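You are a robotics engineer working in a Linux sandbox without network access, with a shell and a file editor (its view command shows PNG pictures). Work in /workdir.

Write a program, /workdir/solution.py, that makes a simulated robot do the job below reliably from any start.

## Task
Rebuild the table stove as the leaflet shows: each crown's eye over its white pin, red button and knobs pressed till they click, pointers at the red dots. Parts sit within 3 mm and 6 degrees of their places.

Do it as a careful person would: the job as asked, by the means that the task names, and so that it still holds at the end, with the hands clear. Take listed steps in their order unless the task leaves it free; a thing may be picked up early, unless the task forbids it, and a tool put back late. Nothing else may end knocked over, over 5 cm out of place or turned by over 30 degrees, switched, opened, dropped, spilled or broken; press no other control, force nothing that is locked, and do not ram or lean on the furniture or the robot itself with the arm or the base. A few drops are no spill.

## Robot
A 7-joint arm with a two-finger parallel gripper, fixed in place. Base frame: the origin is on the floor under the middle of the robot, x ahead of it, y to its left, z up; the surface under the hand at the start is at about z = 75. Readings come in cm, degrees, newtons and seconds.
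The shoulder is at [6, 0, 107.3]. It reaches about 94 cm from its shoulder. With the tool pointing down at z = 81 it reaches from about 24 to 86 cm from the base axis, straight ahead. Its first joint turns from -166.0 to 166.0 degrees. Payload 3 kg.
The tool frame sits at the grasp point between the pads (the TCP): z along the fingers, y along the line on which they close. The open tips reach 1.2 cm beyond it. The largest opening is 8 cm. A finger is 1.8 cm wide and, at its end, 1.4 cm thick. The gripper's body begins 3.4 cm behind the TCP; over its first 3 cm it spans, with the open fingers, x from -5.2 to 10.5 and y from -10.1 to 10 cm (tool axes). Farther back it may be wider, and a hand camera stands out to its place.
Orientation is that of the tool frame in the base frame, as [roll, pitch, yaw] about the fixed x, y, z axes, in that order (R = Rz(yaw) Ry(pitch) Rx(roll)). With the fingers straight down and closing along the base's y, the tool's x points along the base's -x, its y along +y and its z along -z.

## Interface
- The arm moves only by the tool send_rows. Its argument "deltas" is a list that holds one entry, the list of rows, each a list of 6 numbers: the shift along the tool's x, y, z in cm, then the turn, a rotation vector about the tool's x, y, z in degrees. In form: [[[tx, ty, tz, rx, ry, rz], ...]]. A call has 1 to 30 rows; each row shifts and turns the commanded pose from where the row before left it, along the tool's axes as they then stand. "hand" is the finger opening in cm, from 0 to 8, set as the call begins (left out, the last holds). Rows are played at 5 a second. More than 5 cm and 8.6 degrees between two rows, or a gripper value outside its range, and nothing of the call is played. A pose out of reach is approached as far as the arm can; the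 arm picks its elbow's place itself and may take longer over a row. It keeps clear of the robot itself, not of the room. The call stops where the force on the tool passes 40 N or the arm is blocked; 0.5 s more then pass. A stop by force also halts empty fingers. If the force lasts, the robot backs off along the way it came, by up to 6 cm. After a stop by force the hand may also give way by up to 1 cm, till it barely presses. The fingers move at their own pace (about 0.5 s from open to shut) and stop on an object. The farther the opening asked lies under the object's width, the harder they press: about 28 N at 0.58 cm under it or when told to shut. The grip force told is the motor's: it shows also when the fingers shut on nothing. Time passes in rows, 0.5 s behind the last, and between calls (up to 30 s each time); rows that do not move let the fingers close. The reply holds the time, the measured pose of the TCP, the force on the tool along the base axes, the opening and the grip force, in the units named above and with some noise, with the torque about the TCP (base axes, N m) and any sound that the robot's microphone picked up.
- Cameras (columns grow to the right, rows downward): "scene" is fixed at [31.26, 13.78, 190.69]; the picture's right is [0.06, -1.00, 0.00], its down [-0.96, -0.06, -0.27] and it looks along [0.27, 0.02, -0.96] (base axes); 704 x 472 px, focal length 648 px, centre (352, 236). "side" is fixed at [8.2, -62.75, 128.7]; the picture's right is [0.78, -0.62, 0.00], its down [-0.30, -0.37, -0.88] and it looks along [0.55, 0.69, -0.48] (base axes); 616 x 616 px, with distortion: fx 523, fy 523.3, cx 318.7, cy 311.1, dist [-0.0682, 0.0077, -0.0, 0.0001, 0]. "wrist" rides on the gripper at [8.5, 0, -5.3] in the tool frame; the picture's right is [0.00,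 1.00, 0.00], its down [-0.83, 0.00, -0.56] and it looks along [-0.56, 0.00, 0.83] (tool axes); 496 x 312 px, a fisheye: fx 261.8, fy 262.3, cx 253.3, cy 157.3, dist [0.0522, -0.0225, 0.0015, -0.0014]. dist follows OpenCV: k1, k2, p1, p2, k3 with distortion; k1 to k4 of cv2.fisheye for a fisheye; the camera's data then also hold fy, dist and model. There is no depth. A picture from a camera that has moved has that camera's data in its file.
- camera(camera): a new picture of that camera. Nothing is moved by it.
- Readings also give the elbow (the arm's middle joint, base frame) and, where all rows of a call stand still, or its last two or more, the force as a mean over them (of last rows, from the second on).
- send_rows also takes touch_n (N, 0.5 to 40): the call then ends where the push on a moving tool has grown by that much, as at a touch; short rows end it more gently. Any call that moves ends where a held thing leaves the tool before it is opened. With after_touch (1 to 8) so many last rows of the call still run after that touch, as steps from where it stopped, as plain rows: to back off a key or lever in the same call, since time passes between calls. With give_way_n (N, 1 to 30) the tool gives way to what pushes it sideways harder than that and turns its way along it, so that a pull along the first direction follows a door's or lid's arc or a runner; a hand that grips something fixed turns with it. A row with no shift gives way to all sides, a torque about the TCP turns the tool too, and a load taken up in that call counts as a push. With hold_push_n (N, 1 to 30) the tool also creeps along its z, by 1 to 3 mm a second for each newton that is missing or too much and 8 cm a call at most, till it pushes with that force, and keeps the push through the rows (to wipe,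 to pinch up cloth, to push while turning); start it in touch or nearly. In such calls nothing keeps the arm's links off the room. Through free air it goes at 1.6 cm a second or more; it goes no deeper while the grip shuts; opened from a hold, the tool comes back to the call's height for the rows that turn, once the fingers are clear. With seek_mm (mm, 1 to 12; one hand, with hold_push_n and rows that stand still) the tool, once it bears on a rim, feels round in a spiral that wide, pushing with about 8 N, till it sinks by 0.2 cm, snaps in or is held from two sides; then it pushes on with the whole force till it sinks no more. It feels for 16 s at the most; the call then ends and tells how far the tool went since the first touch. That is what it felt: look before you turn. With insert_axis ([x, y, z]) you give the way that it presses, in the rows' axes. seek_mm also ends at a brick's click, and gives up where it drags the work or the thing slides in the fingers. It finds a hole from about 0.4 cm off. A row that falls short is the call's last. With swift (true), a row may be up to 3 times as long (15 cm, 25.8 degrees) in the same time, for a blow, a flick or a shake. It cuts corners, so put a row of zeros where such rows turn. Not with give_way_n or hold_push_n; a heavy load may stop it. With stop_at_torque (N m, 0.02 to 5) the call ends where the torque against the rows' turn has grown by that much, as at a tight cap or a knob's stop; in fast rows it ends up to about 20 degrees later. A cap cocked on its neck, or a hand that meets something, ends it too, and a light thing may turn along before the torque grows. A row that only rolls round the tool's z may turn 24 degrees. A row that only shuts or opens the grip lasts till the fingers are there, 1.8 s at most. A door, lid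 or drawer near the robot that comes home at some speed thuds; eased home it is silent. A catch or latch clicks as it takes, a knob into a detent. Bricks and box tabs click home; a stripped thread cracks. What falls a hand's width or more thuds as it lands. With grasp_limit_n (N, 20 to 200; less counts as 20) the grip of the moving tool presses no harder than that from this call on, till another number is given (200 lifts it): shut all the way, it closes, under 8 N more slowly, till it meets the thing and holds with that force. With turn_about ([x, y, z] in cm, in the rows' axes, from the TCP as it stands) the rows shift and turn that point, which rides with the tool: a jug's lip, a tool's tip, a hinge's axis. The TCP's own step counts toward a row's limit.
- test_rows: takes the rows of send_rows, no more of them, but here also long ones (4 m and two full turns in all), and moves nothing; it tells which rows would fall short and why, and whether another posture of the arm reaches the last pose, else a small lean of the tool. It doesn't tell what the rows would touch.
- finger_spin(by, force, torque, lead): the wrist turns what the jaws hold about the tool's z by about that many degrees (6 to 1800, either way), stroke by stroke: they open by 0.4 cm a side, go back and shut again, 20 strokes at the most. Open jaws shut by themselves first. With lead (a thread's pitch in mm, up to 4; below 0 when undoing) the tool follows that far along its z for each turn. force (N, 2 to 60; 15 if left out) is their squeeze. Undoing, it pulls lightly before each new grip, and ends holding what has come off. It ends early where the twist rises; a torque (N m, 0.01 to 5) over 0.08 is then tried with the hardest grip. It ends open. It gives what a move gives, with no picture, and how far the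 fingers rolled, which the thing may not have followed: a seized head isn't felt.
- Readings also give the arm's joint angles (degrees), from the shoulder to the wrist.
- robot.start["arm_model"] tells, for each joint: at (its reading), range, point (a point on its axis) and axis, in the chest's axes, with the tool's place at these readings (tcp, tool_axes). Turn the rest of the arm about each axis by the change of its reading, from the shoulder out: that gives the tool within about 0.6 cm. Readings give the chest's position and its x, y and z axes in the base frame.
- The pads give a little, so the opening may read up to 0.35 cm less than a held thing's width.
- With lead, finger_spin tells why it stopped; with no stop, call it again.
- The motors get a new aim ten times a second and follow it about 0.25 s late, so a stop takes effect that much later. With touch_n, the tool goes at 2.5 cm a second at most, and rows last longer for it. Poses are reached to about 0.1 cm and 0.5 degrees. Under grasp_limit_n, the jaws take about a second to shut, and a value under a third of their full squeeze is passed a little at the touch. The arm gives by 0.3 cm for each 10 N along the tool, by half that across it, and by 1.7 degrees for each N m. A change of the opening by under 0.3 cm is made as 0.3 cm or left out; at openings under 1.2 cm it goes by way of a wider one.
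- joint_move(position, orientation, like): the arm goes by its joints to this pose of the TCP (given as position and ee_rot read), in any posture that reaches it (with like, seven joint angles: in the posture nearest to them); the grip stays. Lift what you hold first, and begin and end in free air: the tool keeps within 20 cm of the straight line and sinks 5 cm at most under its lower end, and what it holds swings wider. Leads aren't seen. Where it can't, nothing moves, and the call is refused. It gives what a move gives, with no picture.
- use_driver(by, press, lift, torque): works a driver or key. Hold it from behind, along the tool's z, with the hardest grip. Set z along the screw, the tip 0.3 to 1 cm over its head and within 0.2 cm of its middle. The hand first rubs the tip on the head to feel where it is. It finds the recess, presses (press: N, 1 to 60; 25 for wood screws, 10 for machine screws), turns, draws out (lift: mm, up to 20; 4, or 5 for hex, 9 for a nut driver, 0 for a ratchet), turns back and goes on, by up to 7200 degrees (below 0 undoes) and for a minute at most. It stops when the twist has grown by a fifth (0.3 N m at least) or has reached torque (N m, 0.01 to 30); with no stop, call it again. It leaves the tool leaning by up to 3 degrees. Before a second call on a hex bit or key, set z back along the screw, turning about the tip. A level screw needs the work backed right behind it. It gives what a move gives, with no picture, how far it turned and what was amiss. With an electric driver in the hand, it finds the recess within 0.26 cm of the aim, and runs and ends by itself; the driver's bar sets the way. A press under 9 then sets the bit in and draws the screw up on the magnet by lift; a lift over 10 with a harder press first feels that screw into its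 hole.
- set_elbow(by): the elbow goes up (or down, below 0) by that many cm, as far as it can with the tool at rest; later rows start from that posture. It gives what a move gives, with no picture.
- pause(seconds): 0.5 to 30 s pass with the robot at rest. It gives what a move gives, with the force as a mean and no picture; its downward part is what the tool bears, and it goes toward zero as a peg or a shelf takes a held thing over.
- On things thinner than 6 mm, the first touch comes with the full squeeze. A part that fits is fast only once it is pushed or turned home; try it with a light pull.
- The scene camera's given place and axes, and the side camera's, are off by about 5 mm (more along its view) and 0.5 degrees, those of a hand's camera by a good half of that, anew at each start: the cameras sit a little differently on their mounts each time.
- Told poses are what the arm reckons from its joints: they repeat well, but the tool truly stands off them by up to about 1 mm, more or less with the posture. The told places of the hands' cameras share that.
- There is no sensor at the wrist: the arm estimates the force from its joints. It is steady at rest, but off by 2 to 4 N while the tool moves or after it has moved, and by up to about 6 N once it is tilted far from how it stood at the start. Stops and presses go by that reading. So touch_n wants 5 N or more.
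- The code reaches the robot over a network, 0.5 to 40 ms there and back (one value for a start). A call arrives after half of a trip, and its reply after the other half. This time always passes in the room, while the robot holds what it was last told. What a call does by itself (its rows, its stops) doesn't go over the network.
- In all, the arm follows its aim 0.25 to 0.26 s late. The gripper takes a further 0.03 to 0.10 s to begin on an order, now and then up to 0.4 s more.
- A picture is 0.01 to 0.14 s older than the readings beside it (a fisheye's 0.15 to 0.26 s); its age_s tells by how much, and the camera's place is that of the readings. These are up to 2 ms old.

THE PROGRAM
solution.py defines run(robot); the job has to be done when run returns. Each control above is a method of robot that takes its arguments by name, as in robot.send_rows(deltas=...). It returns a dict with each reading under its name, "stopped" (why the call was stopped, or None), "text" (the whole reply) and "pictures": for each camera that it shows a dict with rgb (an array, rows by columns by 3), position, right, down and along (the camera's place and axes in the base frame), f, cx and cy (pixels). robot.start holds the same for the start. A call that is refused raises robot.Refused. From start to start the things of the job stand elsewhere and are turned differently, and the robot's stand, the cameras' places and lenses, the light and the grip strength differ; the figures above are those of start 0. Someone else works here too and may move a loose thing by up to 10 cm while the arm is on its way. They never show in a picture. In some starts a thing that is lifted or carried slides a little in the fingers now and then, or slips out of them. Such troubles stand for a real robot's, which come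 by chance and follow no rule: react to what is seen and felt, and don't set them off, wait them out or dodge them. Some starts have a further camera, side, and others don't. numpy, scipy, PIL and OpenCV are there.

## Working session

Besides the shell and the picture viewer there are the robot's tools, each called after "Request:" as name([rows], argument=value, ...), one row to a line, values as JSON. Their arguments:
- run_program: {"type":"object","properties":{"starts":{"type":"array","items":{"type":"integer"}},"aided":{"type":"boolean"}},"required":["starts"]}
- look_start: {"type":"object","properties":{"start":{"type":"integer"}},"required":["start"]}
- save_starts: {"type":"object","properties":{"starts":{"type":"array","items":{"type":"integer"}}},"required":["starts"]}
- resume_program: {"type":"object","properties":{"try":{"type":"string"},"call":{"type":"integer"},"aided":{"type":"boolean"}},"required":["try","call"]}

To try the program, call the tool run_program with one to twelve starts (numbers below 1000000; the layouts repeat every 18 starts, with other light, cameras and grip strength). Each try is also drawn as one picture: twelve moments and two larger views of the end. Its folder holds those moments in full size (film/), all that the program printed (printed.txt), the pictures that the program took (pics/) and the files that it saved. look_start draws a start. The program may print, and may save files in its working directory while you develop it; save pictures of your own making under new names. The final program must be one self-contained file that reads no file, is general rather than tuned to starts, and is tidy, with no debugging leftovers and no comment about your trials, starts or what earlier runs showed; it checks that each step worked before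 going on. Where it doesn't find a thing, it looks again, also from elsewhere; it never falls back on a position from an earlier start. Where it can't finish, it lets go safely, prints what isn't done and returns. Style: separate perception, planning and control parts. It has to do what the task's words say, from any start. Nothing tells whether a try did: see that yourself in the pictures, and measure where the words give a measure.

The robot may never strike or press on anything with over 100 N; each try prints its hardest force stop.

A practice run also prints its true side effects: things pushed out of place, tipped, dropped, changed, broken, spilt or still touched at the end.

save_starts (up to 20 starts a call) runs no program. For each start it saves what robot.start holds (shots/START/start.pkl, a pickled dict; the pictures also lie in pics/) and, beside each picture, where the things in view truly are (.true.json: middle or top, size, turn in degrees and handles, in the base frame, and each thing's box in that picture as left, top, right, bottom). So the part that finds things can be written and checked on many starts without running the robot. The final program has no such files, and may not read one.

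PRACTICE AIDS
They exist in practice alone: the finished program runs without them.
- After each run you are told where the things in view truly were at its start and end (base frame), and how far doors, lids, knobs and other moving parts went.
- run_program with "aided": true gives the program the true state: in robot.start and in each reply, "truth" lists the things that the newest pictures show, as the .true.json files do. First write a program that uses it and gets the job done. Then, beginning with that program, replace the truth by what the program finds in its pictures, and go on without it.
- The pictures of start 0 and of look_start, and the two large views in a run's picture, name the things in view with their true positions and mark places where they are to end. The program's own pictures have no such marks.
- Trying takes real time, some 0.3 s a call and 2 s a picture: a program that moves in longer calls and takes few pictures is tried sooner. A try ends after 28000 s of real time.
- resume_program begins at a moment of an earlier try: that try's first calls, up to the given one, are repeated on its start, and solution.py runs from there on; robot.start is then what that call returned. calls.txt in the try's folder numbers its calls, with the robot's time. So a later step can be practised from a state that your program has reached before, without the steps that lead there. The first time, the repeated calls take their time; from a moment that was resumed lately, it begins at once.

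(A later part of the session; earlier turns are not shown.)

```bash
cd /workdir && wc -l src/*.py dev/*.py && cat build.sh && cat src/0_head.py src/a_geometry.py src/b_models.py
```

```text
    17 src/0_head.py
   270 src/a_geometry.py
   142 src/b_models.py
   231 src/c_camera.py
   283 src/d_perception.py
   318 src/e_planning.py
   103 src/f_control.py
   406 src/g_task.py
    11 dev/crops.py
    28 dev/e1.py
    43 dev/e2.py
    14 dev/e3.py
    35 dev/e4.py
     8 dev/e5.py
    58 dev/lib.py
     7 dev/mkplaces.py
    14 dev/mont.py
    16 dev/p1.py
    18 dev/p10.py
    19 dev/p2.py
    14 dev/p3.py
    12 dev/p4.py
    24 dev/p5.py
    18 dev/p6.py
    13 dev/p7.py
    19 dev/p8.py
    11 dev/p9.py
     8 dev/q1.py
    44 dev/shapefit.py
    14 dev/t1.py
    29 dev/t2.py
     9 dev/t3.py
    34 dev/t4.py
    17 dev/t5.py
    34 dev/t6.py
    59 dev/tail.py
    49 dev/xbase.py
  2449 total
#!/bin/bash
cd /workdir
python - "$@" <<'P'
import glob,sys
parts=[open(f).read().strip('\n') for f in sorted(glob.glob('src/*.py'))]
if len(sys.argv)>1: parts.append(open('dev/tail.py').read())
open('solution.py','w').write('\n\n\n'.join(parts)+'\n')
P
python -c "
import time;t=time.time()
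import solution;print('import',round(time.time()-t,1))"
"""Rebuild the table stove in the leaflet's order.

The things are found by fitting edge models to the pictures of the scene camera
and the wrist camera.  Each part is taken with a grasp that also suits its seat,
measured in the hand, seated by touch and checked by sight.
"""

import copy
import functools
import itertools
import math
from typing import NamedTuple

import cv2
import numpy as np
from numpy.lib.stride_tricks import sliding_window_view
from scipy.spatial.transform import Rotation
# ============================================================================
# Geometry: rigid poses and solids (lengths in cm, poses as 4 x 4 matrices)
# ============================================================================

UP = np.array([0.0, 0.0, 1.0])


def pose(position=(0, 0, 0), rotation=None):
    T = np.eye(4)
    T[:3, 3] = position
    if rotation is not None:
        T[:3, :3] = rotation
    return T


def shift(x=0.0, y=0.0, z=0.0):
    return pose((x, y, z))


def turn(axis, degrees):
    """Rotation about the coordinate axis "x", "y" or "z"."""
    c, s = math.cos(math.radians(degrees)), math.sin(math.radians(degrees))
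    i, j = {"x": (1, 2), "y": (2, 0), "z": (0, 1)}[axis]
    T = np.eye(4)
    T[i, i], T[i, j], T[j, i], T[j, j] = c, -s, s, c
    return T


def twist(vector):
    """Pose from a shift and a rotation vector in radians."""
    return pose(vector[:3], Rotation.from_rotvec(vector[3:]).as_matrix())


def untwist(T):
    return np.r_[T[:3, 3], Rotation.from_matrix(T[:3, :3]).as_rotvec()]


def inverse(T):
    return pose(-T[:3, :3].T @ T[:3, 3], T[:3, :3].T)


def carry(T, points):
    return np.asarray(points) @ T[:3, :3].T + T[:3, 3]


def unit(v):
    return v / (np.linalg.norm(v, axis=-1, keepdims=True) + 1e-12)


def gap(A, B):
    """Distance (cm) and angle (degrees) between two poses."""
    d = untwist(inverse(A) @ B)
    return np.linalg.norm(d[:3]), math.degrees(np.linalg.norm(d[3:]))


def angle_between(a, b):
    return math.degrees(math.acos(np.clip(unit(a) @ unit(b), -1, 1)))


def lean_of(T):
    return angle_between(T[:3, 2], UP)


def yaw_of(T):
    return math.degrees(math.atan2(T[1, 0] - T[0, 1], T[0, 0] + T[1, 1]))


def wrap(degrees, period=360.0):
    return (degrees + period / 2) % period - period / 2


def blend(A, B, share):
    return A @ twist(untwist(inverse(A) @ B) * share)


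def spread(length, step):
    """Evenly spaced shares of an interval, about one step apart."""
    n = max(1, int(length / step + 0.6))
    return (np.arange(n) + 0.5) / n


class Solid:
    """A piece of a model, placed by `frame`.

    `tone` tells whether its outline is darker (-1) or lighter (+1) than what
    lies behind it (0: either); `trust` weighs its edges in a fit.  `edges`
    gives rows of point, tangent, outward direction and an outline flag.
    """

    def __init__(self, frame, tone, trust):
        self.frame = np.eye(4) if frame is None else frame
        self.back = inverse(self.frame)
        self.tone, self.trust = tone, trust


class Lathe(Solid):
    """A turned solid; its (radius, height) profile runs counter-clockwise."""

    def __init__(self, profile, frame=None, tone=0, trust=1.0, creases=()):
        super().__init__(frame, tone, trust)
        self.start = np.array(profile, float)
        self.run = np.roll(self.start, -1, axis=0) - self.start
        self.normal = unit(self.run[:, ::-1] * [1, -1])
        self.creases = creases
        low, high = self.start[:, 1].min(), self.start[:, 1].max()
        self.middle = np.array([0, 0, (low + high) / 2])
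        self.bound = math.hypot(self.start[:, 0].max(), (high - low) / 2)

    def edges(self, eye, step):
        rows = []
        for k, (r, z) in enumerate(self.start):
            if r > 0:
                rows.append(self._rim(k, r, z, eye, step))
            if abs(self.run[k, 1]) > 1e-6 and r + self.run[k, 0] / 2 > 0:
                rows.append(self._limbs(k, eye, step))
        return np.vstack(rows)

    def _rim(self, k, r, z, eye, step):
        a = 2 * np.pi * spread(max(2 * np.pi * r, 10 * step), step)
        radial = np.c_[np.cos(a), np.sin(a), 0 * a]
        point = radial * r + UP * z
        n0, n1 = (radial * n[0] + UP * n[1] for n in (self.normal[k - 1], self.normal[k]))
        front0, front1 = (np.sum(n * (eye - point), axis=1) > 0 for n in (n0, n1))
        outline = front0 != front1
        keep = outline | (front0 & front1 & (k in self.creases))
        along = np.c_[-radial[:, 1], radial[:, 0], 0 * a]
        return np.c_[point, along, unit(n0 + n1), outline][keep]

    def _limbs(self, k, eye, step):
        (r, z), (nr, nz) = self.start[k], self.normal[k]
        cosine = (nr * r + nz * (z - eye[2])) / (nr * math.hypot(*eye[:2]) + 1e-9)
        length = np.linalg.norm(self.run[k])
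        if abs(cosine) >= 1 or nr < 0 or length < step / 2:
            return np.empty((0, 10))
        rows, share = [], spread(length, step)[:, None]
        for side in (-1, 1):
            a = math.atan2(eye[1], eye[0]) + side * math.acos(cosine)
            radial = np.array([math.cos(a), math.sin(a), 0])
            run = radial * self.run[k, 0] + UP * self.run[k, 1]
            rest = np.r_[unit(run), radial * nr + UP * nz, 1]
            rows.append(np.c_[radial * r + UP * z + share * run, np.tile(rest, (len(share), 1))])
        return np.vstack(rows)

    def hides(self, points, eye):
        """Which points the solid hides from the eye."""
        p, d = points[:, :, None], (eye - points)[:, :, None]
        (r0, z0), (dr, dz) = self.start.T, self.run.T
        dz = np.where(np.abs(dz) < 1e-4, 1e-4, dz)
        a, b = r0 + dr / dz * (p[:, 2] - z0), dr / dz * d[:, 2]
        qa = d[:, 0] ** 2 + d[:, 1] ** 2 - b * b
        qb = p[:, 0] * d[:, 0] + p[:, 1] * d[:, 1] - a * b
        square = qb * qb - qa * (p[:, 0] ** 2 + p[:, 1] ** 2 - a * a)
        root = np.sqrt(np.maximum(square, 0))
        hit = np.zeros(len(points), bool)
        for sign in (-1, 1):
            t = (sign * root - qb) / (qa + 1e-12)
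            share = (p[:, 2] + t * d[:, 2] - z0) / dz
            hit |= ((square > 0) & (t > 0) & (t < 1) & (share >= 0) & (share <= 1)).any(axis=1)
        return hit

    def distance(self, points):
        """Signed distance of points from the surface."""
        q = np.c_[np.hypot(points[:, 0], points[:, 1]), points[:, 2]][:, None] - self.start
        share = np.clip((q * self.run).sum(2) / (self.run ** 2).sum(1), 0, 1)
        far = np.linalg.norm(q - share[:, :, None] * self.run, axis=2)
        far[:, self.start[:, 0] + self.run[:, 0] / 2 <= 0] = np.inf
        rise = q[:, :, 1] / np.where(self.run[:, 1] == 0, 1e-12, self.run[:, 1])
        crossings = ((rise >= 0) & (rise < 1) & (q[:, :, 0] < rise * self.run[:, 0])).sum(1)
        return far.min(1) * np.where(crossings % 2, -1, 1)

    def skin(self, step):
        """Points spread over the surface."""
        rows = []
        for start, run in zip(self.start, self.run):
            count = math.ceil(np.linalg.norm(run) / step)
            for r, z in start + np.arange(count)[:, None] / count * run:
                a = 2 * np.pi * spread(2 * np.pi * r + step, step)
                rows.append(np.c_[r * np.cos(a), r * np.sin(a), z + 0 * a])
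        return np.vstack(rows)


class Box(Solid):
    """A box between two corners of its frame."""

    def __init__(self, low, high, frame=None, tone=0, trust=1.0, creases=False):
        super().__init__(frame, tone, trust)
        self.middle = (np.array(high, float) + low) / 2
        self.half = np.abs(np.array(high, float) - low) / 2
        self.bound = np.linalg.norm(self.half)
        self.creases = creases

    def edges(self, eye, step):
        rows, axes = [np.empty((0, 10))], np.eye(3)
        for k, si, sj in itertools.product(range(3), (-1, 1), (-1, 1)):
            i, j = (k + 1) % 3, (k + 2) % 3
            out = si * axes[i] + sj * axes[j]
            centre = self.middle + out * self.half
            front_i, front_j = si * (eye - centre)[i] > 0, sj * (eye - centre)[j] > 0
            outline = front_i != front_j
            if (outline or (front_i and self.creases)) and self.half[k] > step / 4:
                offset = (2 * spread(2 * self.half[k], step) - 1)[:, None] * self.half[k]
                rest = np.r_[axes[k], unit(out), outline]
                rows.append(np.c_[centre + offset * axes[k], np.tile(rest, (len(offset), 1))])
        return np.vstack(rows)

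    def hides(self, points, eye):
        d = eye - points
        d[np.abs(d) < 1e-9] = 1e-9
        t0, t1 = (self.middle - self.half - points) / d, (self.middle + self.half - points) / d
        enter, leave = np.minimum(t0, t1).max(1), np.maximum(t0, t1).min(1)
        return (enter < leave) & (leave > 0) & (enter < 1)

    def distance(self, points):
        q = np.abs(points - self.middle) - self.half

    def skin(self, step):
        ticks = [np.linspace(-1, 1, math.ceil(2 * h / step) + 1) for h in self.half]
        grid = np.stack(np.meshgrid(*ticks), -1).reshape(-1, 3)
        return self.middle + grid[np.abs(grid).max(1) > 0.999] * self.half


def disc(radius, low, high, **look):
    return Lathe([(0, low), (radius, low), (radius, high), (0, high)], **look)


def tube(inner, outer, low, high, **look):
    return Lathe([(inner, low), (outer, low), (outer, high), (inner, high)], **look)


class Model:
    """Solids that move as one."""

    def __init__(self, solids):
        self.solids = solids
        self.centres = np.array([carry(s.frame, s.middle) for s in solids])
        self.bounds = np.array([s.bound for s in solids])
        self.bound = (np.linalg.norm(self.centres, axis=1) + self.bounds).max()

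    def edges(self, eye, step):
        """Edge samples facing the eye: point, tangent, outward, tone, trust."""
        rows = []
        for s in self.solids:
            if s.trust > 0:
                e, R = s.edges(carry(s.back, eye), step), s.frame[:3, :3]
                rows.append(np.c_[carry(s.frame, e[:, :3]), e[:, 3:6] @ R.T, e[:, 6:9] @ R.T,
                                  e[:, 9] * s.tone, s.trust * (0.5 + 0.5 * e[:, 9])])
        return np.vstack(rows)

    def hides(self, points, eye):
        hidden = np.zeros(len(points), bool)
        rays, offsets = unit(points - eye), self.centres - eye
        aside = (offsets ** 2).sum(1) - (rays @ offsets.T) ** 2
        for s, near in zip(self.solids, (aside < self.bounds ** 2).T):
            near = near & ~hidden
            if near.any():
                hidden[near] = s.hides(carry(s.back, points[near]), carry(s.back, eye))
        return hidden

    def distance(self, points, limit):
        """Distance of each point from the model, up to a limit."""
        least = np.full(len(points), float(limit))
        for s, centre in zip(self.solids, self.centres):
            near = ((points - centre) ** 2).sum(1) < (s.bound + limit) ** 2
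            if near.any():
                least[near] = np.minimum(least[near], s.distance(carry(s.back, points[near])))
        return least

    def skin(self, step):
        return np.vstack([carry(s.frame, s.skin(step)) for s in self.solids])
# ============================================================================
# Models: the stove, its parts, the things around it and the hand
# ============================================================================
# The stove's frame lies in the middle of its top, y towards the burners.  A
# part's frame lies in the middle of its foot, y towards its eye or pointer.

TABLE_LEVEL = 75.0
STOVE_HALF, STOVE_HEIGHT = np.array([18.0, 12.0]), 5.55
BOARD_HALF, BOARD_HEIGHT = np.array([43.0, 16.5]), 1.2
LARGE_BURNER, SMALL_BURNER = shift(-8.8, 3.3), shift(8.8, 3.3)
KNOB_SPINDLES, BUTTON_SPINDLE = (shift(-8.8, -8.4), shift(8.8, -8.4)), shift(0, -8.4)
QUARTERS = [turn("z", angle) for angle in (45, 135, 225, 315)]


def burner(frame, cup, bore, pin):
    cup_profile = [(bore, 0.4), (cup, 0.4), (cup, 1.4), (bore, 1.4)]
    return [disc(3.9, 0, 0.4, frame=frame, tone=-1),
            Lathe(cup_profile, frame, trust=0.6, creases=(2, 3)),
            disc(0.22, 0.4, 2.0, frame=frame @ shift(y=pin), trust=0.6),
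            *(tube(0.475, 0.8, 0, 0.7, frame=frame @ q @ shift(7), tone=-1) for q in QUARTERS)]


def spindle(frame, height):
    return Lathe([(0, 0), (0.3, 0), (0.3, height - 0.1), (0.2, height), (0, height)], frame, tone=-1)


def dial(frame):
    dots = ((90, 2.75, 0.46), (150, 2.55, 0.27), (185, 2.55, 0.2), (220, 2.55, 0.155))
    return [spindle(frame, 1.4),
            *(disc(r, 0, 0.02, frame=frame @ turn("z", a) @ shift(d), tone=-1) for a, d, r in dots)]


def slab(half, low, high, **look):
    return Box((*-half, low), (*half, high), **look)


FITTINGS = Model([*burner(LARGE_BURNER, 2.2, 1.6, 3.3), *burner(SMALL_BURNER, 1.8, 1.21, 2.6),
                  *dial(KNOB_SPINDLES[0]), *dial(KNOB_SPINDLES[1]), spindle(BUTTON_SPINDLE, 1.0)])
STOVE_BODY = Model([slab(STOVE_HALF, -STOVE_HEIGHT, 0), Box((10.3, 12, -4), (11.7, 13.8, -1.6), trust=0)])
STOVE_SKETCH = Model([*FITTINGS.solids, slab(STOVE_HALF, -0.4, -0.1)])
BOARD = Model([slab(BOARD_HALF, -BOARD_HEIGHT, 0)])
LEAFLET = Model([Box((-21, 0, -0.2), (21, 31, 0), turn("x", 62))])


def ring_solids():
    profile = [(4.07, 0), (5.15, 0), (5.965, 1.55), (5.71, 1.55), (4.93, 0.25), (4.07, 0.25)]
    return [Lathe(profile, creases=(2, 3, 4, 5))]


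def crown_solids(radius, spigot, hole, eye):
    profile = [(0, 0), (spigot, 0), (spigot, 0.9), (radius, 0.9), (radius, 1.3), (radius - 0.025, 2.1),
               (hole, 2.1), (hole, 1.3), (0, 1.3)]
    return [Lathe(profile, creases=(6,)), tube(0.34, 0.66, 0.88, 1.3, frame=shift(y=eye), trust=2.0)]


def lid_solids(radius, spigot):
    profile = [(0, 0), (spigot, 0), (spigot, 0.7), (radius, 0.7), (radius, 1.39), (radius - 0.5, 1.48), (0, 1.5)]
    return [Lathe(profile)]


def support_solids():
    posts = [disc(0.335, 0, 4.62, frame=q @ shift(7.02), tone=-1) for q in QUARTERS]
    arms = [disc(0.34, 3.67, 7, frame=q @ shift(z=4.28) @ turn("y", 90), tone=-1) for q in QUARTERS]
    return [tube(6.75, 7.25, 1.7, 2.34, tone=-1), *posts, *arms]


def knob_solids():
    return [disc(1.8, 0, 0.8, tone=-1),
            Box((-0.6, -1.7, 0.8), (0.6, 1.7, 1.5), tone=-1, trust=0.3),
            Box((-0.55, -1.68, 1.5), (0.55, 1.68, 2.5), tone=-1),
            Box((-0.18, 0.3, 2.53), (0.18, 1.55, 2.55), tone=1, trust=3.0)]


def button_solids():
    profile = [(0.38, 0), (0.895, 0), (0.895, 1.62), (0.7, 1.8), (0, 1.8), (0, 1.0), (0.3, 1.0), (0.3, 0.1)]
    return [Lathe(profile, creases=(0,))]


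def is_neutral(r, g, b):
    return np.abs(r - b) < 0.2 * (r + b) + 6


def is_brass(r, g, b):
    return (g - b > 0.36 * (g + b)) & (r - g < 0.27 * (r + g)) & (r > g)


def is_red(r, g, b):
    return r - g > 0.29 * (r + g)


class Kind:
    """A kind of part: its shape and colour, and after how many degrees it looks the same (0: round)."""

    def __init__(self, name, solids, hue, period=0):
        self.name, self.hue, self.period = name, hue, period
        self.model, self.core = Model(solids), Model(solids[:1])
        self.cloud = self.model.skin(0.35)
        self.middle = self.core.centres[0]
        self.radius = np.hypot(*self.core.skin(1).T[:2]).max()


RING = Kind("drip ring", ring_solids(), is_neutral)
LARGE_CROWN = Kind("large crown", crown_solids(2.8, 1.47, 1.25, 3.3), is_brass, 360)
SMALL_CROWN = Kind("small crown", crown_solids(2.1, 1.07, 0.86, 2.6), is_brass, 360)
LARGE_LID = Kind("large lid", lid_solids(2.79, 1.15), is_neutral)
SMALL_LID = Kind("small lid", lid_solids(2.09, 0.77), is_neutral)
SUPPORT = Kind("pan support", support_solids(), is_neutral, 90)
KNOB = Kind("knob", knob_solids(), is_neutral, 360)
BUTTON = Kind("red button", button_solids(), is_red)

LEAFLET_STEPS = [
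    ("left drip ring", RING, LARGE_BURNER), ("right drip ring", RING, SMALL_BURNER),
    ("large crown", LARGE_CROWN, LARGE_BURNER @ shift(z=0.5)),
    ("small crown", SMALL_CROWN, SMALL_BURNER @ shift(z=0.5)),
    ("large lid", LARGE_LID, LARGE_BURNER @ shift(z=1.9)),
    ("small lid", SMALL_LID, SMALL_BURNER @ shift(z=1.9)),
    ("left pan support", SUPPORT, LARGE_BURNER), ("right pan support", SUPPORT, SMALL_BURNER),
    ("left knob", KNOB, KNOB_SPINDLES[0]), ("right knob", KNOB, KNOB_SPINDLES[1]),
    ("red button", BUTTON, BUTTON_SPINDLE)]


@functools.cache
def fingers(opening):
    sides = [(s * opening / 2, s) for s in (-1, 1)]
    return Model([*(Box((-0.9, y, -0.6), (0.9, y + 1.4 * s, 1.2)) for y, s in sides),
                  *(Box((-1.05, y + 0.8 * s, -3.4), (1.05, y + 2.65 * s, -0.6)) for y, s in sides)])


def finger_shadow(opening):
    """The fingers with a margin, for masking them out of pictures."""
    sides = [(s * opening / 2, s) for s in (-1, 1)]
    return Model([*(Box((-1.0, y - 0.1 * s, -1.2), (1.0, y + 1.55 * s, 1.3)) for y, s in sides),
                  *(Box((-1.2, y + 0.3 * s, -4.0), (1.2, y + 2.9 * s, -0.8)) for y, s in sides)])


PALM = Model([Box((-2.05, -10.2, -6.5), (2.05, 10.2, -3.4)),
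              Box((-2.5, -10.3, -13.5), (2.5, 10.3, -6.5)),
              Box((-5.2, -1.5, -8.3), (-2.5, 1.5, -4.6)),
              Box((-1.4, -1.4, -2.7), (1.4, 1.4, 0.2), shift(8.6, 0, -5.45) @ turn("y", -34.3)),
              Box((2.5, -0.6, -9.8), (9, 0.6, -6.5)),
              Box((-3.7, -9.5, -14.5), (3.7, 0, -10.3)),
              disc(4.7, -30, -10.3)])
```

```bash
cd /workdir && cat src/c_camera.py
```

```text
# ============================================================================
# Perception: pictures, and fitting a model's edges to them
# ============================================================================

GAMMA = 2.2
EDGE_NOISE = 0.6
GREY_AND_HUES = np.array([[1 / 3, 0.6, 0.35], [1 / 3, 0.0, -0.7], [1 / 3, -0.6, 0.35]], np.float32)


class View:
    """A picture, the camera that took it, and what is known to block it."""

    def __init__(self, picture, correction=None):
        self.rgb = np.asarray(picture["rgb"], np.float32)
        self.told = pose(picture["position"],
                         Rotation.from_matrix(np.column_stack(
                             [picture["right"], picture["down"], picture["along"]])).as_matrix())
        self.place(self.told if correction is None else self.told @ correction)
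        self.focal = np.array([picture["f"], picture.get("fy", picture["f"])])
        self.centre = np.array([picture["cx"], picture["cy"]]) - 0.5
        self.fisheye = picture.get("model") == "fisheye"
        self.dist = np.r_[picture.get("dist", []), np.zeros(5)][:5]
        self.blockers, self.fields = [], {}
        self.signal = cv2.GaussianBlur((self.rgb / 255) ** GAMMA, (0, 0), 0.7) @ GREY_AND_HUES
        grey = cv2.GaussianBlur(self.rgb.mean(2), (0, 0), 0.7)
        self.grain = float(np.median(np.abs(np.diff(grey, axis=1)))) + 0.15

    def place(self, frame):
        self.frame, self.back, self.eye = frame, inverse(frame), frame[:3, 3]

    def behind(self, bodies):
        """The same view with further bodies, as (model, pose), in the way."""
        view = copy.copy(self)
        view.blockers = [*self.blockers, *bodies]
        return view

    def project(self, points):
        p = carry(self.back, points)
        k = self.dist
        if self.fisheye:
            r = np.hypot(p[..., 0], p[..., 1]) + 1e-9
            t = np.minimum(np.arctan2(r, p[..., 2]), 1.5)
            s = t * t
            scale = t * (1 + s * (k[0] + s * (k[1] + s * (k[2] + s * k[3])))) / r
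        else:
            depth = np.maximum(p[..., 2], 1e-3)
            s = np.minimum((p[..., 0] ** 2 + p[..., 1] ** 2) / depth ** 2, 2.0)
            scale = (1 + s * (k[0] + s * (k[1] + s * k[4]))) / depth
        return p[..., :2] * scale[..., None] * self.focal + self.centre

    def contains(self, pixels, margin=4):
        size = np.array(self.rgb.shape[1::-1])
        return ((pixels > margin) & (pixels < size - 1 - margin)).all(axis=-1)

    def sees(self, points):
        seen = self.contains(self.project(points))
        for model, T in self.blockers:
            if seen.any():
                back = inverse(T)
                seen[seen] = ~model.hides(carry(back, points[seen]), carry(back, self.eye))
        return seen

    def pixel_size(self, point):
        return np.linalg.norm(point - self.eye) / self.focal[0]

    def slide(self, point, offset):
        """The point at the same height whose image lies `offset` pixels further."""
        point, goal = point.copy(), self.project(point) + offset
        for _ in range(4):
            here = self.project(point)
            slope = (self.project(point + 0.1 * np.eye(3)[:2]) - here).T / 0.1
            point[:2] += np.clip(np.linalg.lstsq(slope, goal - here, rcond=None)[0], -20, 20)
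        return point

    def field(self, stride):
        """Edge directions at every stride-th pixel, as complex numbers of doubled angle."""
        if stride not in self.fields:
            image = cv2.GaussianBlur(self.rgb, (0, 0), 0.6 * stride)[::stride, ::stride] @ GREY_AND_HUES
            gx, gy = (cv2.Sobel(image, cv2.CV_32F, dx, 1 - dx) / 8 for dx in (1, 0))
            z = ((gx + 1j * gy) ** 2).sum(2)
            z /= np.abs(z) + (2.0 + self.grain / stride) ** 2
            self.fields[stride] = cv2.GaussianBlur(z.real, (0, 0), 0.6) + 1j * cv2.GaussianBlur(z.imag, (0, 0), 0.6)
        return self.fields[stride]


def sample(image, pixels):
    pixels = np.asarray(pixels, np.float32)
    return cv2.remap(image, pixels, None, cv2.INTER_CUBIC, borderMode=cv2.BORDER_REPLICATE)


class Outline:
    """The edges that a model at pose T shows in a view."""

    def __init__(self, model, T, view, spacing=2.5):
        eye = carry(inverse(T), view.eye)
        e = model.edges(eye, spacing * view.pixel_size(T[:3, 3]))
        lifted = e[:, :3] + 0.02 * e[:, 6:9] + 0.03 * unit(eye - e[:, :3])
        seen = ~model.hides(lifted, eye)
        self.whole = max(1.0, e[seen, 10].sum())
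        seen[seen] = view.sees(carry(T, lifted[seen]))
        self.view, e = view, e[seen]
        self.points, self.tone, self.trust = e[:, :3], e[:, 9], e[:, 10]
        pixels = self.pixels(T)
        along, out = (view.project(carry(T, self.points + 0.01 * e[:, k:k + 3])) - pixels for k in (3, 6))
        self.normal = unit(along[:, ::-1] * [1, -1])
        self.normal *= np.where((self.normal * out).sum(1) < 0, -1, 1)[:, None]
        self.merit, self.target = np.zeros(len(e)), pixels
        self.links = [(np.linalg.norm(pixels[k:] - pixels[:-k], axis=1) < (k + 0.6) * spacing)
                      & ((self.normal[k:] * self.normal[:-k]).sum(1) > 0.96) for k in (1, 2)]

    def pool(self, values):
        """Average each sample's values with those of its neighbours along the edge."""
        total, count = values.copy(), np.ones(len(values))
        for k, linked in enumerate(self.links, 1):
            total[k:][linked] += values[:-k][linked]
            total[:-k][linked] += values[k:][linked]
            count[k:] += linked
            count[:-k] += linked
        return total / count[:, None, None], count[:, None]

    def pixels(self, T):
        return self.view.project(carry(T, self.points))

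    def search(self, T, reach):
        """Find the picture's edge across each sample, up to `reach` pixels away."""
        if len(self.points) == 0:
            return self
        offsets = np.arange(-reach - 1.5, reach + 1.51, 0.5)
        pixels, along = self.pixels(T), self.normal[:, ::-1] * [1, -1]
        line = pixels[:, None] + offsets[:, None] * self.normal[:, None]
        left, mid, right = (sample(self.view.signal, line + s * along[:, None]) for s in (-1, 0, 1))
        (profile, count), (across, _) = self.pool((left + mid + right) / 3), self.pool(left - right)
        slope = profile[:, 2:] - profile[:, :-2]
        size = np.linalg.norm(slope, axis=2)
        skew = np.linalg.norm(across, axis=2)[:, 1:-1] / 2
        level = np.maximum(profile[:, 1:-1, 0], 0.002)
        grey = 255 * level ** (1 / GAMMA)
        contrast = size * grey / (GAMMA * level) / (2 * self.view.grain / np.sqrt(count) + 0.012 * grey)
        merit = contrast ** 2 / (1 + contrast ** 2) * size ** 2 / (size ** 2 + 4 * skew ** 2 + 1e-6)
        merit *= np.where(slope[:, :, 0] * self.tone[:, None] > 0.3 * size, 0.15, 1.0)
        before, at, after = size[:, :-2], size[:, 1:-1], size[:, 2:]
        merit = merit[:, 1:-1] * ((at >= before) & (at > after))
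        where = offsets[2:-2] + 0.25 * (before - after) / np.minimum(before - 2 * at + after, -1e-6)
        best = np.argmax(merit * contrast[:, 1:-1] ** 0.3 * np.exp(-(offsets[2:-2] / reach) ** 2), axis=1)
        rows = np.arange(len(best))
        self.merit = merit[rows, best]
        self.target = pixels + np.where(self.merit > 0, where[rows, best], 0)[:, None] * self.normal
        return self

    def misses(self, T):
        return ((self.target - self.pixels(T)) * self.normal).sum(1)

    def slopes(self, T, about):
        """Change of each sample's place across its edge with a twist in the model's frame `about`."""
        pixels = self.pixels(T)
        by_shift = np.column_stack([
            ((self.view.project(carry(T, self.points + 0.01 * axis)) - pixels) * self.normal).sum(1)
            for axis in about[:3, :3].T]) / 0.01
        return np.c_[by_shift, np.cross(carry(inverse(about), self.points), by_shift)]

    def weights(self, misses, reach):
        return self.trust * self.merit / (1 + (misses / max(0.6 * reach, 0.8)) ** 2) ** 2 / EDGE_NOISE ** 2

    def agreement(self, T):
        return (self.trust * self.merit * np.exp(-(self.misses(T) / 1.0) ** 2)).sum()


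class Fit(NamedTuple):
    pose: np.ndarray
    score: float
    doubt: np.ndarray


def by_score(fits):
    return sorted(fits, key=lambda f: -f.score)


def leeway(x, y, z, roll, pitch, yaw):
    """Standard deviations of a pose, in cm and degrees."""
    return np.r_[x, y, z, np.radians([roll, pitch, yaw])]


def rate(model, T, views, least=0.35):
    """Share of the model's visible edges that the pictures confirm."""
    outlines = [Outline(model, T, view).search(T, 1.5) for view in views]
    seen = max(sum(o.trust.sum() for o in outlines), least * min(o.whole for o in outlines))
    return sum(o.agreement(T) for o in outlines) / seen


def fit(model, guess, views, slack, about=np.eye(4), reaches=(5, 3.5, 2.5, 2, 1.5), least=0.35, start=None):
    """Move the model, within `slack` of the guess, till its edges lie on those of the pictures."""
    T, back = guess if start is None else start, inverse(about)
    for reach in reaches:
        outlines = [Outline(model, T, view).search(T, reach) for view in views]
        slopes = np.vstack([o.slopes(T, about) for o in outlines])
        for _ in range(2):
            misses = [o.misses(T) for o in outlines]
            weighted = slopes.T * np.concatenate([o.weights(m, reach) for o, m in zip(outlines, misses)])
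            spread_of_pose = np.linalg.inv(weighted @ slopes + np.diag(slack ** -2.0))
            strain = untwist(back @ inverse(guess) @ T @ about) / slack ** 2
            T = T @ about @ twist(spread_of_pose @ (weighted @ np.concatenate(misses) - strain)) @ back
    return Fit(T, rate(model, T, views, least), np.sqrt(np.diag(spread_of_pose)))


def match(model, T, view, span, stride=1, peaks=1):
    """Slide the model's outline up to `span` cm over the picture; list the best (score, pose)."""
    outline = Outline(model, T, view, 2.5 * stride)
    if len(outline.points) == 0:
        return [(0.0, T)]
    reach = math.ceil(span / view.pixel_size(T[:3, 3]) / stride)
    windows = sliding_window_view(np.pad(view.field(stride), reach + 1), (2 * reach + 1,) * 2)
    columns, rows = np.round(outline.pixels(T) / stride).astype(int).T + 1
    weights = outline.trust * (outline.normal @ [1, -1j]) ** 2 / max(outline.trust.sum(), 0.6 * outline.whole)
    scores = np.tensordot(weights.astype(np.complex64), windows[rows, columns], 1).real.copy()
    rows, columns = np.nonzero(scores >= cv2.dilate(scores, np.ones((9, 9))))
    found = []
    for k in np.argsort(-scores[rows, columns])[:peaks]:
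        offset = (np.array([columns[k], rows[k]]) - reach) * stride
        found.append((float(scores[rows[k], columns[k]]), pose(view.slide(T[:3, 3], offset), T[:3, :3])))
    return found


def best_fits(model, guesses, views, span, slack, stride=1, keep=4, **options):
    """Match each guess, fit the most promising ones and return them, the best first."""
    matched = []
    for guess in guesses:
        scores, poses = zip(*(match(model, guess, view, span, stride)[0] for view in views))
        place = np.average([T[:3, 3] for T in poses], axis=0, weights=np.maximum(scores, 0.01) ** 2)
        matched.append((sum(scores), pose(place, guess[:3, :3])))
    matched.sort(key=lambda entry: -entry[0])
    return by_score(fit(model, T, views, slack, **options) for _, T in matched[:keep])
```

```bash
cd /workdir && cat src/d_perception.py
```

```text
# ============================================================================
# Perception: what is known of the workplace, and finding its things
# ============================================================================

COARSE = (6, 5, 4, 3, 2, 1.5)
BOUNDS = ((-57, 57), (-42, 30))  # where things are looked for, in the board's frame
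FAINT, CREDIBLE, CONVINCING = 0.23, 0.42, 0.56
MOST_DISTINCT_FIRST = (SUPPORT, RING, LARGE_CROWN, SMALL_CROWN, BUTTON, KNOB, LARGE_LID, SMALL_LID)


class Part:
    """A part of the stove: its seat in the stove's frame and where it was last seen."""

    def __init__(self, name, kind, seat):
        self.name, self.kind, self.seat = name, kind, seat
        self.pose, self.seated = None, False


class Workplace:
    def __init__(self):
        self.stove = self.board = self.leaflet = None
        self.parts = [Part(*step) for step in LEAFLET_STEPS]

    def move_stove(self, T):
        for part in self.parts:
            if part.seated:
                part.pose = T @ inverse(self.stove) @ part.pose
        self.stove = T

    def ground(self, points):
        """Height of the surface under each point: the table, the board or the stove's top."""
        on_board, on_stove = (carry(inverse(T), points) for T in (self.board, self.stove))
        level = TABLE_LEVEL + BOARD_HEIGHT * (np.abs(on_board[..., :2]) < BOARD_HALF).all(-1)
        top = points[..., 2] - on_stove[..., 2] / self.stove[2, 2]
        return np.where((np.abs(on_stove[..., :2]) < STOVE_HALF).all(-1), top, level)

    def flat_on_ground(self, T):
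        """The pose nearest to T that stands flat on the surface under it."""
        level = self.ground(T[:3, 3])
        slope = self.stove if level > TABLE_LEVEL + 2 * BOARD_HEIGHT else np.eye(4)
        return pose((*T[:2, 3], level), slope[:3, :3]) @ turn("z", yaw_of(inverse(slope) @ T))

    def onto_ground(self, eye, point, height):
        """Where the ray through a point first comes to `height` over the ground."""
        levels = np.arange(TABLE_LEVEL + 9, TABLE_LEVEL - 0.2, -0.1) + height
        ray = eye + (point - eye) * ((levels - eye[2]) / (point[2] - eye[2]))[:, None]
        return ray[np.argmax(levels <= self.ground(ray) + height)]

    def part_bodies(self, *without):
        """The (model, pose) of each part whose place is known."""
        return [(p.kind.model, p.pose) for p in self.parts if p not in without and p.pose is not None]

    def seated_bodies(self, without=None):
        return [(p.kind.model, p.pose) for p in self.parts if p is not without and p.seated]

    def fixed_bodies(self, without=None):
        return [(STOVE_BODY, self.stove), (FITTINGS, self.stove), *self.seated_bodies(without)]

    def bodies(self, *without):
        return [(STOVE_BODY, self.stove), (FITTINGS, self.stove), *self.part_bodies(*without)]

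    def neighbours(self, part):
        """The loose parts close to a part, the nearest first."""
        apart = {p: gap(p.pose, part.pose)[0] - p.kind.radius - part.kind.radius
                 for p in self.parts if p is not part and p.pose is not None and not p.seated}
        return sorted((p for p in apart if apart[p] < 9), key=apart.get)

    def spots(self, spacing):
        """A grid of points over the part of the table where things may lie."""
        xs, ys = (low + (high - low) * spread(high - low, spacing) for low, high in BOUNDS)
        return carry(self.board, [(x, y, 0) for x in xs for y in ys])

    def within_bounds(self, point):
        x, y, _ = carry(inverse(self.board), point)
        return BOUNDS[0][0] < x < BOUNDS[0][1] and BOUNDS[1][0] < y < BOUNDS[1][1]

    def taken(self, kind, T, parts):
        """Whether one of the parts already accounts for a thing seen at T."""
        middle = carry(T, kind.middle)
        return any(p.pose is not None and (p.kind is kind or not p.seated)
                   and (p.kind.radius > 5) == (kind.radius > 5)
                   and np.linalg.norm((carry(p.pose, p.kind.middle) - middle)[:2]) < min(kind.radius, 4) + 0.5
                   for p in parts)

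    def take_stock(self, view, held=None):
        """Find the loose parts in a picture of the whole table."""
        loose = [p for p in self.parts if not p.seated and p is not held]
        for part in loose:
            part.pose = None
        for kind in MOST_DISTINCT_FIRST:
            parts, poses = [p for p in loose if p.kind is kind], []
            for found in sightings(kind, view, self) if parts else []:
                free = [p for p in parts if p.pose is None]
                if free and found.score > FAINT and not self.taken(kind, found.pose, self.parts):
                    free[0].pose = found.pose
                    poses.append(found.pose)
            if len(poses) == 2:
                order = min((poses, poses[::-1]), key=lambda order: sum(
                    gap(T, self.stove @ p.seat)[0] ** 2 for T, p in zip(order, parts)))
                parts[0].pose, parts[1].pose = order

    def candidates(self, part, view):
        """Points worth a close look when a part is missing, the best first."""
        others = [p for p in self.parts if p is not part and p.seated]
        found = sightings(part.kind, view, self, 8)
        return [carry(f.pose, part.kind.middle) for f in found if not self.taken(part.kind, f.pose, others)][:4]


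def find_stove(view):
    """Search a whole picture for the stove."""
    level = TABLE_LEVEL + BOARD_HEIGHT + STOVE_HEIGHT
    middle = view.eye + view.frame[:3, 2] * (level - view.eye[2]) / view.frame[2, 2]
    guesses = [pose(middle) @ turn("z", yaw) for yaw in range(0, 360, 6)]
    span = 0.4 * np.linalg.norm(middle - view.eye)
    rough = best_fits(STOVE_SKETCH, guesses, [view], span, leeway(3, 3, 2, 2, 2, 10), 4, reaches=COARSE)[0]
    return fit(FITTINGS, rough.pose, [view], leeway(1, 1, 1, 2, 2, 3))


def find_board(view, stove):
    """The board near the stove; its y axis points away from the robot."""
    view = view.behind([(STOVE_BODY, stove)])
    guesses = [shift(*stove[:2, 3], TABLE_LEVEL + BOARD_HEIGHT) @ turn("z", yaw) for yaw in range(0, 180, 3)]
    found = best_fits(BOARD, guesses, [view], 28, leeway(3, 3, 0.01, 0.002, 0.002, 10), 4, reaches=COARSE)[0]
    facing_away = found.pose[:2, 1] @ found.pose[:2, 3] > 0
    return found if facing_away else found._replace(pose=found.pose @ turn("z", 180))


def leaflet_stand(board):
    """The place right behind the board."""
    return board @ shift(0, BOARD_HALF[1] + 1.5, -BOARD_HEIGHT)


def find_leaflet(view, board):
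    guesses = [leaflet_stand(board) @ turn("z", yaw) for yaw in range(-30, 31, 5)]
    return best_fits(LEAFLET, guesses, [view], 12, leeway(3, 3, 0.01, 0.2, 0.002, 10), 3, reaches=COARSE)[0]


def calibrate(views, stove):
    """Fit the stove and the wrist camera's true place on its mount to views from all round."""
    correction = np.eye(4)
    slack = np.r_[leeway(2, 2, 2, 3, 3, 3), leeway(0.2, 0.2, 0.2, 0.3, 0.3, 0.3)]
    for reach in (7, 6, 5, 4, 3, 2.5, 2, 2, 1.5):
        normal, pull = np.diag(slack ** -2.0), np.r_[np.zeros(6), -untwist(correction) / slack[6:] ** 2]
        for view in views:
            view.place(view.told @ correction)
            outline = Outline(FITTINGS, stove, view).search(stove, reach)
            misses = outline.misses(stove)
            slopes = np.c_[outline.slopes(stove, np.eye(4)), -outline.slopes(stove, inverse(stove) @ view.frame)]
            weighted = slopes.T * outline.weights(misses, reach)
            normal, pull = normal + weighted @ slopes, pull + weighted @ misses
        step = np.linalg.solve(normal, pull)
        stove, correction = stove @ twist(step[:6]), correction @ twist(step[6:])
    for view in views:
        view.place(view.told @ correction)
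    return stove, correction


def hue_share(hue, points, views):
    hits = []
    for view in views:
        columns, rows = np.round(view.project(points[view.sees(points)])).astype(int).T
        hits += list(hue(*view.rgb[rows, columns].T))
    return np.mean(hits) if hits else 0.0


def colouring(kind, T, views):
    """From 0 to 1: how well a part at this pose shows its colour."""
    return min(1.0, 2 * hue_share(kind.hue, carry(T, kind.cloud[::1 + len(kind.cloud) // 250]), views))


def isolation(kind, T, view):
    """From 0 to 1: a bright part stands out from its surroundings, unlike a patch of cloth."""
    if kind.hue is is_neutral:
        return 1.0
    halo = carry(T, kind.middle) + tube(kind.radius + 1.2, kind.radius + 2.5, 0, 0.1).skin(1.2)
    return (1 - hue_share(kind.hue, halo, [view])) ** 3


def colour_patches(kind, view, spots):
    """Points where a picture shows a patch of the part's colour and about its size."""
    mask = kind.hue(*view.rgb.transpose(2, 0, 1)).astype(np.uint8)
    _, _, stats, centres = cv2.connectedComponentsWithStats(mask)
    pixels, points = view.project(spots), []
    for area, centre in zip(stats[1:, cv2.CC_STAT_AREA], centres[1:]):
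        k = np.argmin(np.linalg.norm(pixels - centre, axis=1))
        if 0.3 < area * view.pixel_size(spots[k]) ** 2 / (np.pi * kind.radius ** 2) < 2.5:
            points.append(view.slide(spots[k] + kind.middle, centre - view.project(spots[k] + kind.middle)))
    return points


def leaned(degrees, count):
    """Rotations that lean a thing by the given angle in `count` directions."""
    return [turn("z", a) @ turn("x", degrees) @ turn("z", -a) for a in np.arange(count) * 360 / count]


def levelled(T):
    """A round part's pose, turned about its own axis so that its y axis is level."""
    return T @ turn("z", math.degrees(math.atan2(T[2, 1], T[2, 0])))


def standing_guesses(kind, point, ground):
    """Upright poses at a point; wide parts may hang over an edge."""
    around = point + kind.radius * 0.8 * np.array([T[:3, 0] for T in QUARTERS])
    level = np.median(np.r_[ground(around), ground(point)])
    leans = [np.eye(4), *leaned(6, 6), *leaned(12, 8)] if kind.radius > 5 else [np.eye(4)]
    return [shift(*point[:2], level + kind.middle[2]) @ lean @ pose(-kind.middle) for lean in leans]


def tumbled_guesses(kind, point, ground):
    """Poses at a point that lean, lie or stand on their head."""
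    guesses = []
    for degrees in range(18, 181, 18):
        for lean in leaned(degrees, max(1, round(20 * math.sin(math.radians(degrees))))):
            T = lean @ pose(-kind.middle)
            guesses.append(shift(*point[:2], ground(point) - carry(T, kind.cloud)[:, 2].min()) @ T)
    return guesses


def identify(kind, guesses, views, span, keep=3):
    """Fit a part near the guesses: first its round core, then its turn about its own axis."""
    slack, about = leeway(1, 1, 0.5, 4, 4, 8), pose(kind.middle)
    if kind is KNOB:
        guesses = [T @ turn("z", yaw) for T in guesses for yaw in range(0, 360, 15 if len(guesses) < 9 else 45)]
    shape = kind.model if kind is KNOB else kind.core
    fits = best_fits(shape, guesses, views, span, slack, keep=keep, about=about)
    if kind.period:
        turns = [turn("z", yaw) for yaw in np.arange(0, kind.period, math.degrees(0.3 / kind.radius))]
        fits = [best_fits(kind.model, [f.pose @ T for T in turns], views, 0.3, slack, keep=3, about=about)[0]
                for f in fits[:1 + keep // 4]]
    return by_score(f._replace(score=f.score * colouring(kind, f.pose, views)) for f in fits)[0]


def likely_points(kind, view, workplace, count):
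    """Where a picture is most like a kind of part, by its outline and its colour."""
    spacing = 0.2 * (view.eye[2] - TABLE_LEVEL)
    spots = workplace.spots(spacing)
    spots = spots[view.contains(view.project(spots), -20)]
    peaks = [peak for spot in spots for peak in match(kind.core, pose(spot), view, 0.6 * spacing, peaks=6)]
    peaks = sorted(peaks, key=lambda peak: -peak[0])[:30]
    if kind.hue is not is_neutral and len(spots):
        peaks += [(0.6, pose(point - kind.middle)) for point in colour_patches(kind, view, spots)]
    peaks = [(score * (0.1 + colouring(kind, T, [view])) * isolation(kind, T, view), T) for score, T in peaks]
    points = []
    for _, T in sorted(peaks, key=lambda peak: -peak[0]):
        point = workplace.onto_ground(view.eye, carry(T, kind.middle), kind.middle[2])
        if (workplace.within_bounds(point) and view.behind([(LEAFLET, workplace.leaflet)]).sees(point[None])[0]
                and all(np.linalg.norm(point - p) > 1 + kind.radius / 2 for p in points)):
            points.append(point)
    return points[:count]


def sightings(kind, view, workplace, count=5):
    """Fits of a kind of part at its likeliest places in a picture, the best first."""
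    view = view.behind([(STOVE_BODY, workplace.stove)])
    fits = [identify(kind, standing_guesses(kind, point, workplace.ground), [view], 0.8)
            for point in likely_points(kind, view, workplace, count)]
    return by_score(f._replace(score=f.score * isolation(kind, f.pose, view)) for f in fits)


def find_near(part, point, views, workplace):
    """Fit a loose part to close views of a point: flat on the ground if they allow it, else as it lies."""
    kind, ground = part.kind, workplace.ground
    guesses = standing_guesses(kind, point, ground) + ([] if part.pose is None else [part.pose])
    found = identify(kind, guesses, views, 2.0)
    flat = fit(kind.model, workplace.flat_on_ground(found.pose), views, leeway(0.5, 0.5, 0.08, 0.2, 0.2, 4))
    if flat.score * colouring(kind, flat.pose, views) > 0.92 * found.score:
        found = found._replace(pose=flat.pose)
    if found.score < CONVINCING or kind is BUTTON:
        tumbled = identify(kind, tumbled_guesses(kind, point, ground), views, 2.0, keep=8)
        if tumbled.score > max(found.score + 0.07, CREDIBLE):
            found = tumbled
    return found if kind.period else found._replace(pose=levelled(found.pose))


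def find_in_hand(kind, tool, hold, view):
    """Fit a held part; `hold` is the tool's expected pose in the part's frame."""
    slack = leeway(0.25, 0.05, 0.15, 2.5, 6, 2.5) if kind.radius > 5 else leeway(0.2, 0.03, 0.12, 0.7, 4, 1.5)
    slides = [np.eye(4), shift(z=0.4), shift(0.4), shift(-0.4), turn("y", 10), turn("y", -10)]
    if kind.radius > 5:
        slides += [turn(axis, angle) for axis in "xz" for angle in (-12, -6, 6, 12)]
    fits = [fit(kind.model, tool @ slide @ inverse(hold), [view], slack, hold, least=0.2) for slide in slides]
    best = by_score(fits)[0]
    return best if best.score > fits[0].score + 0.04 else fits[0]
```

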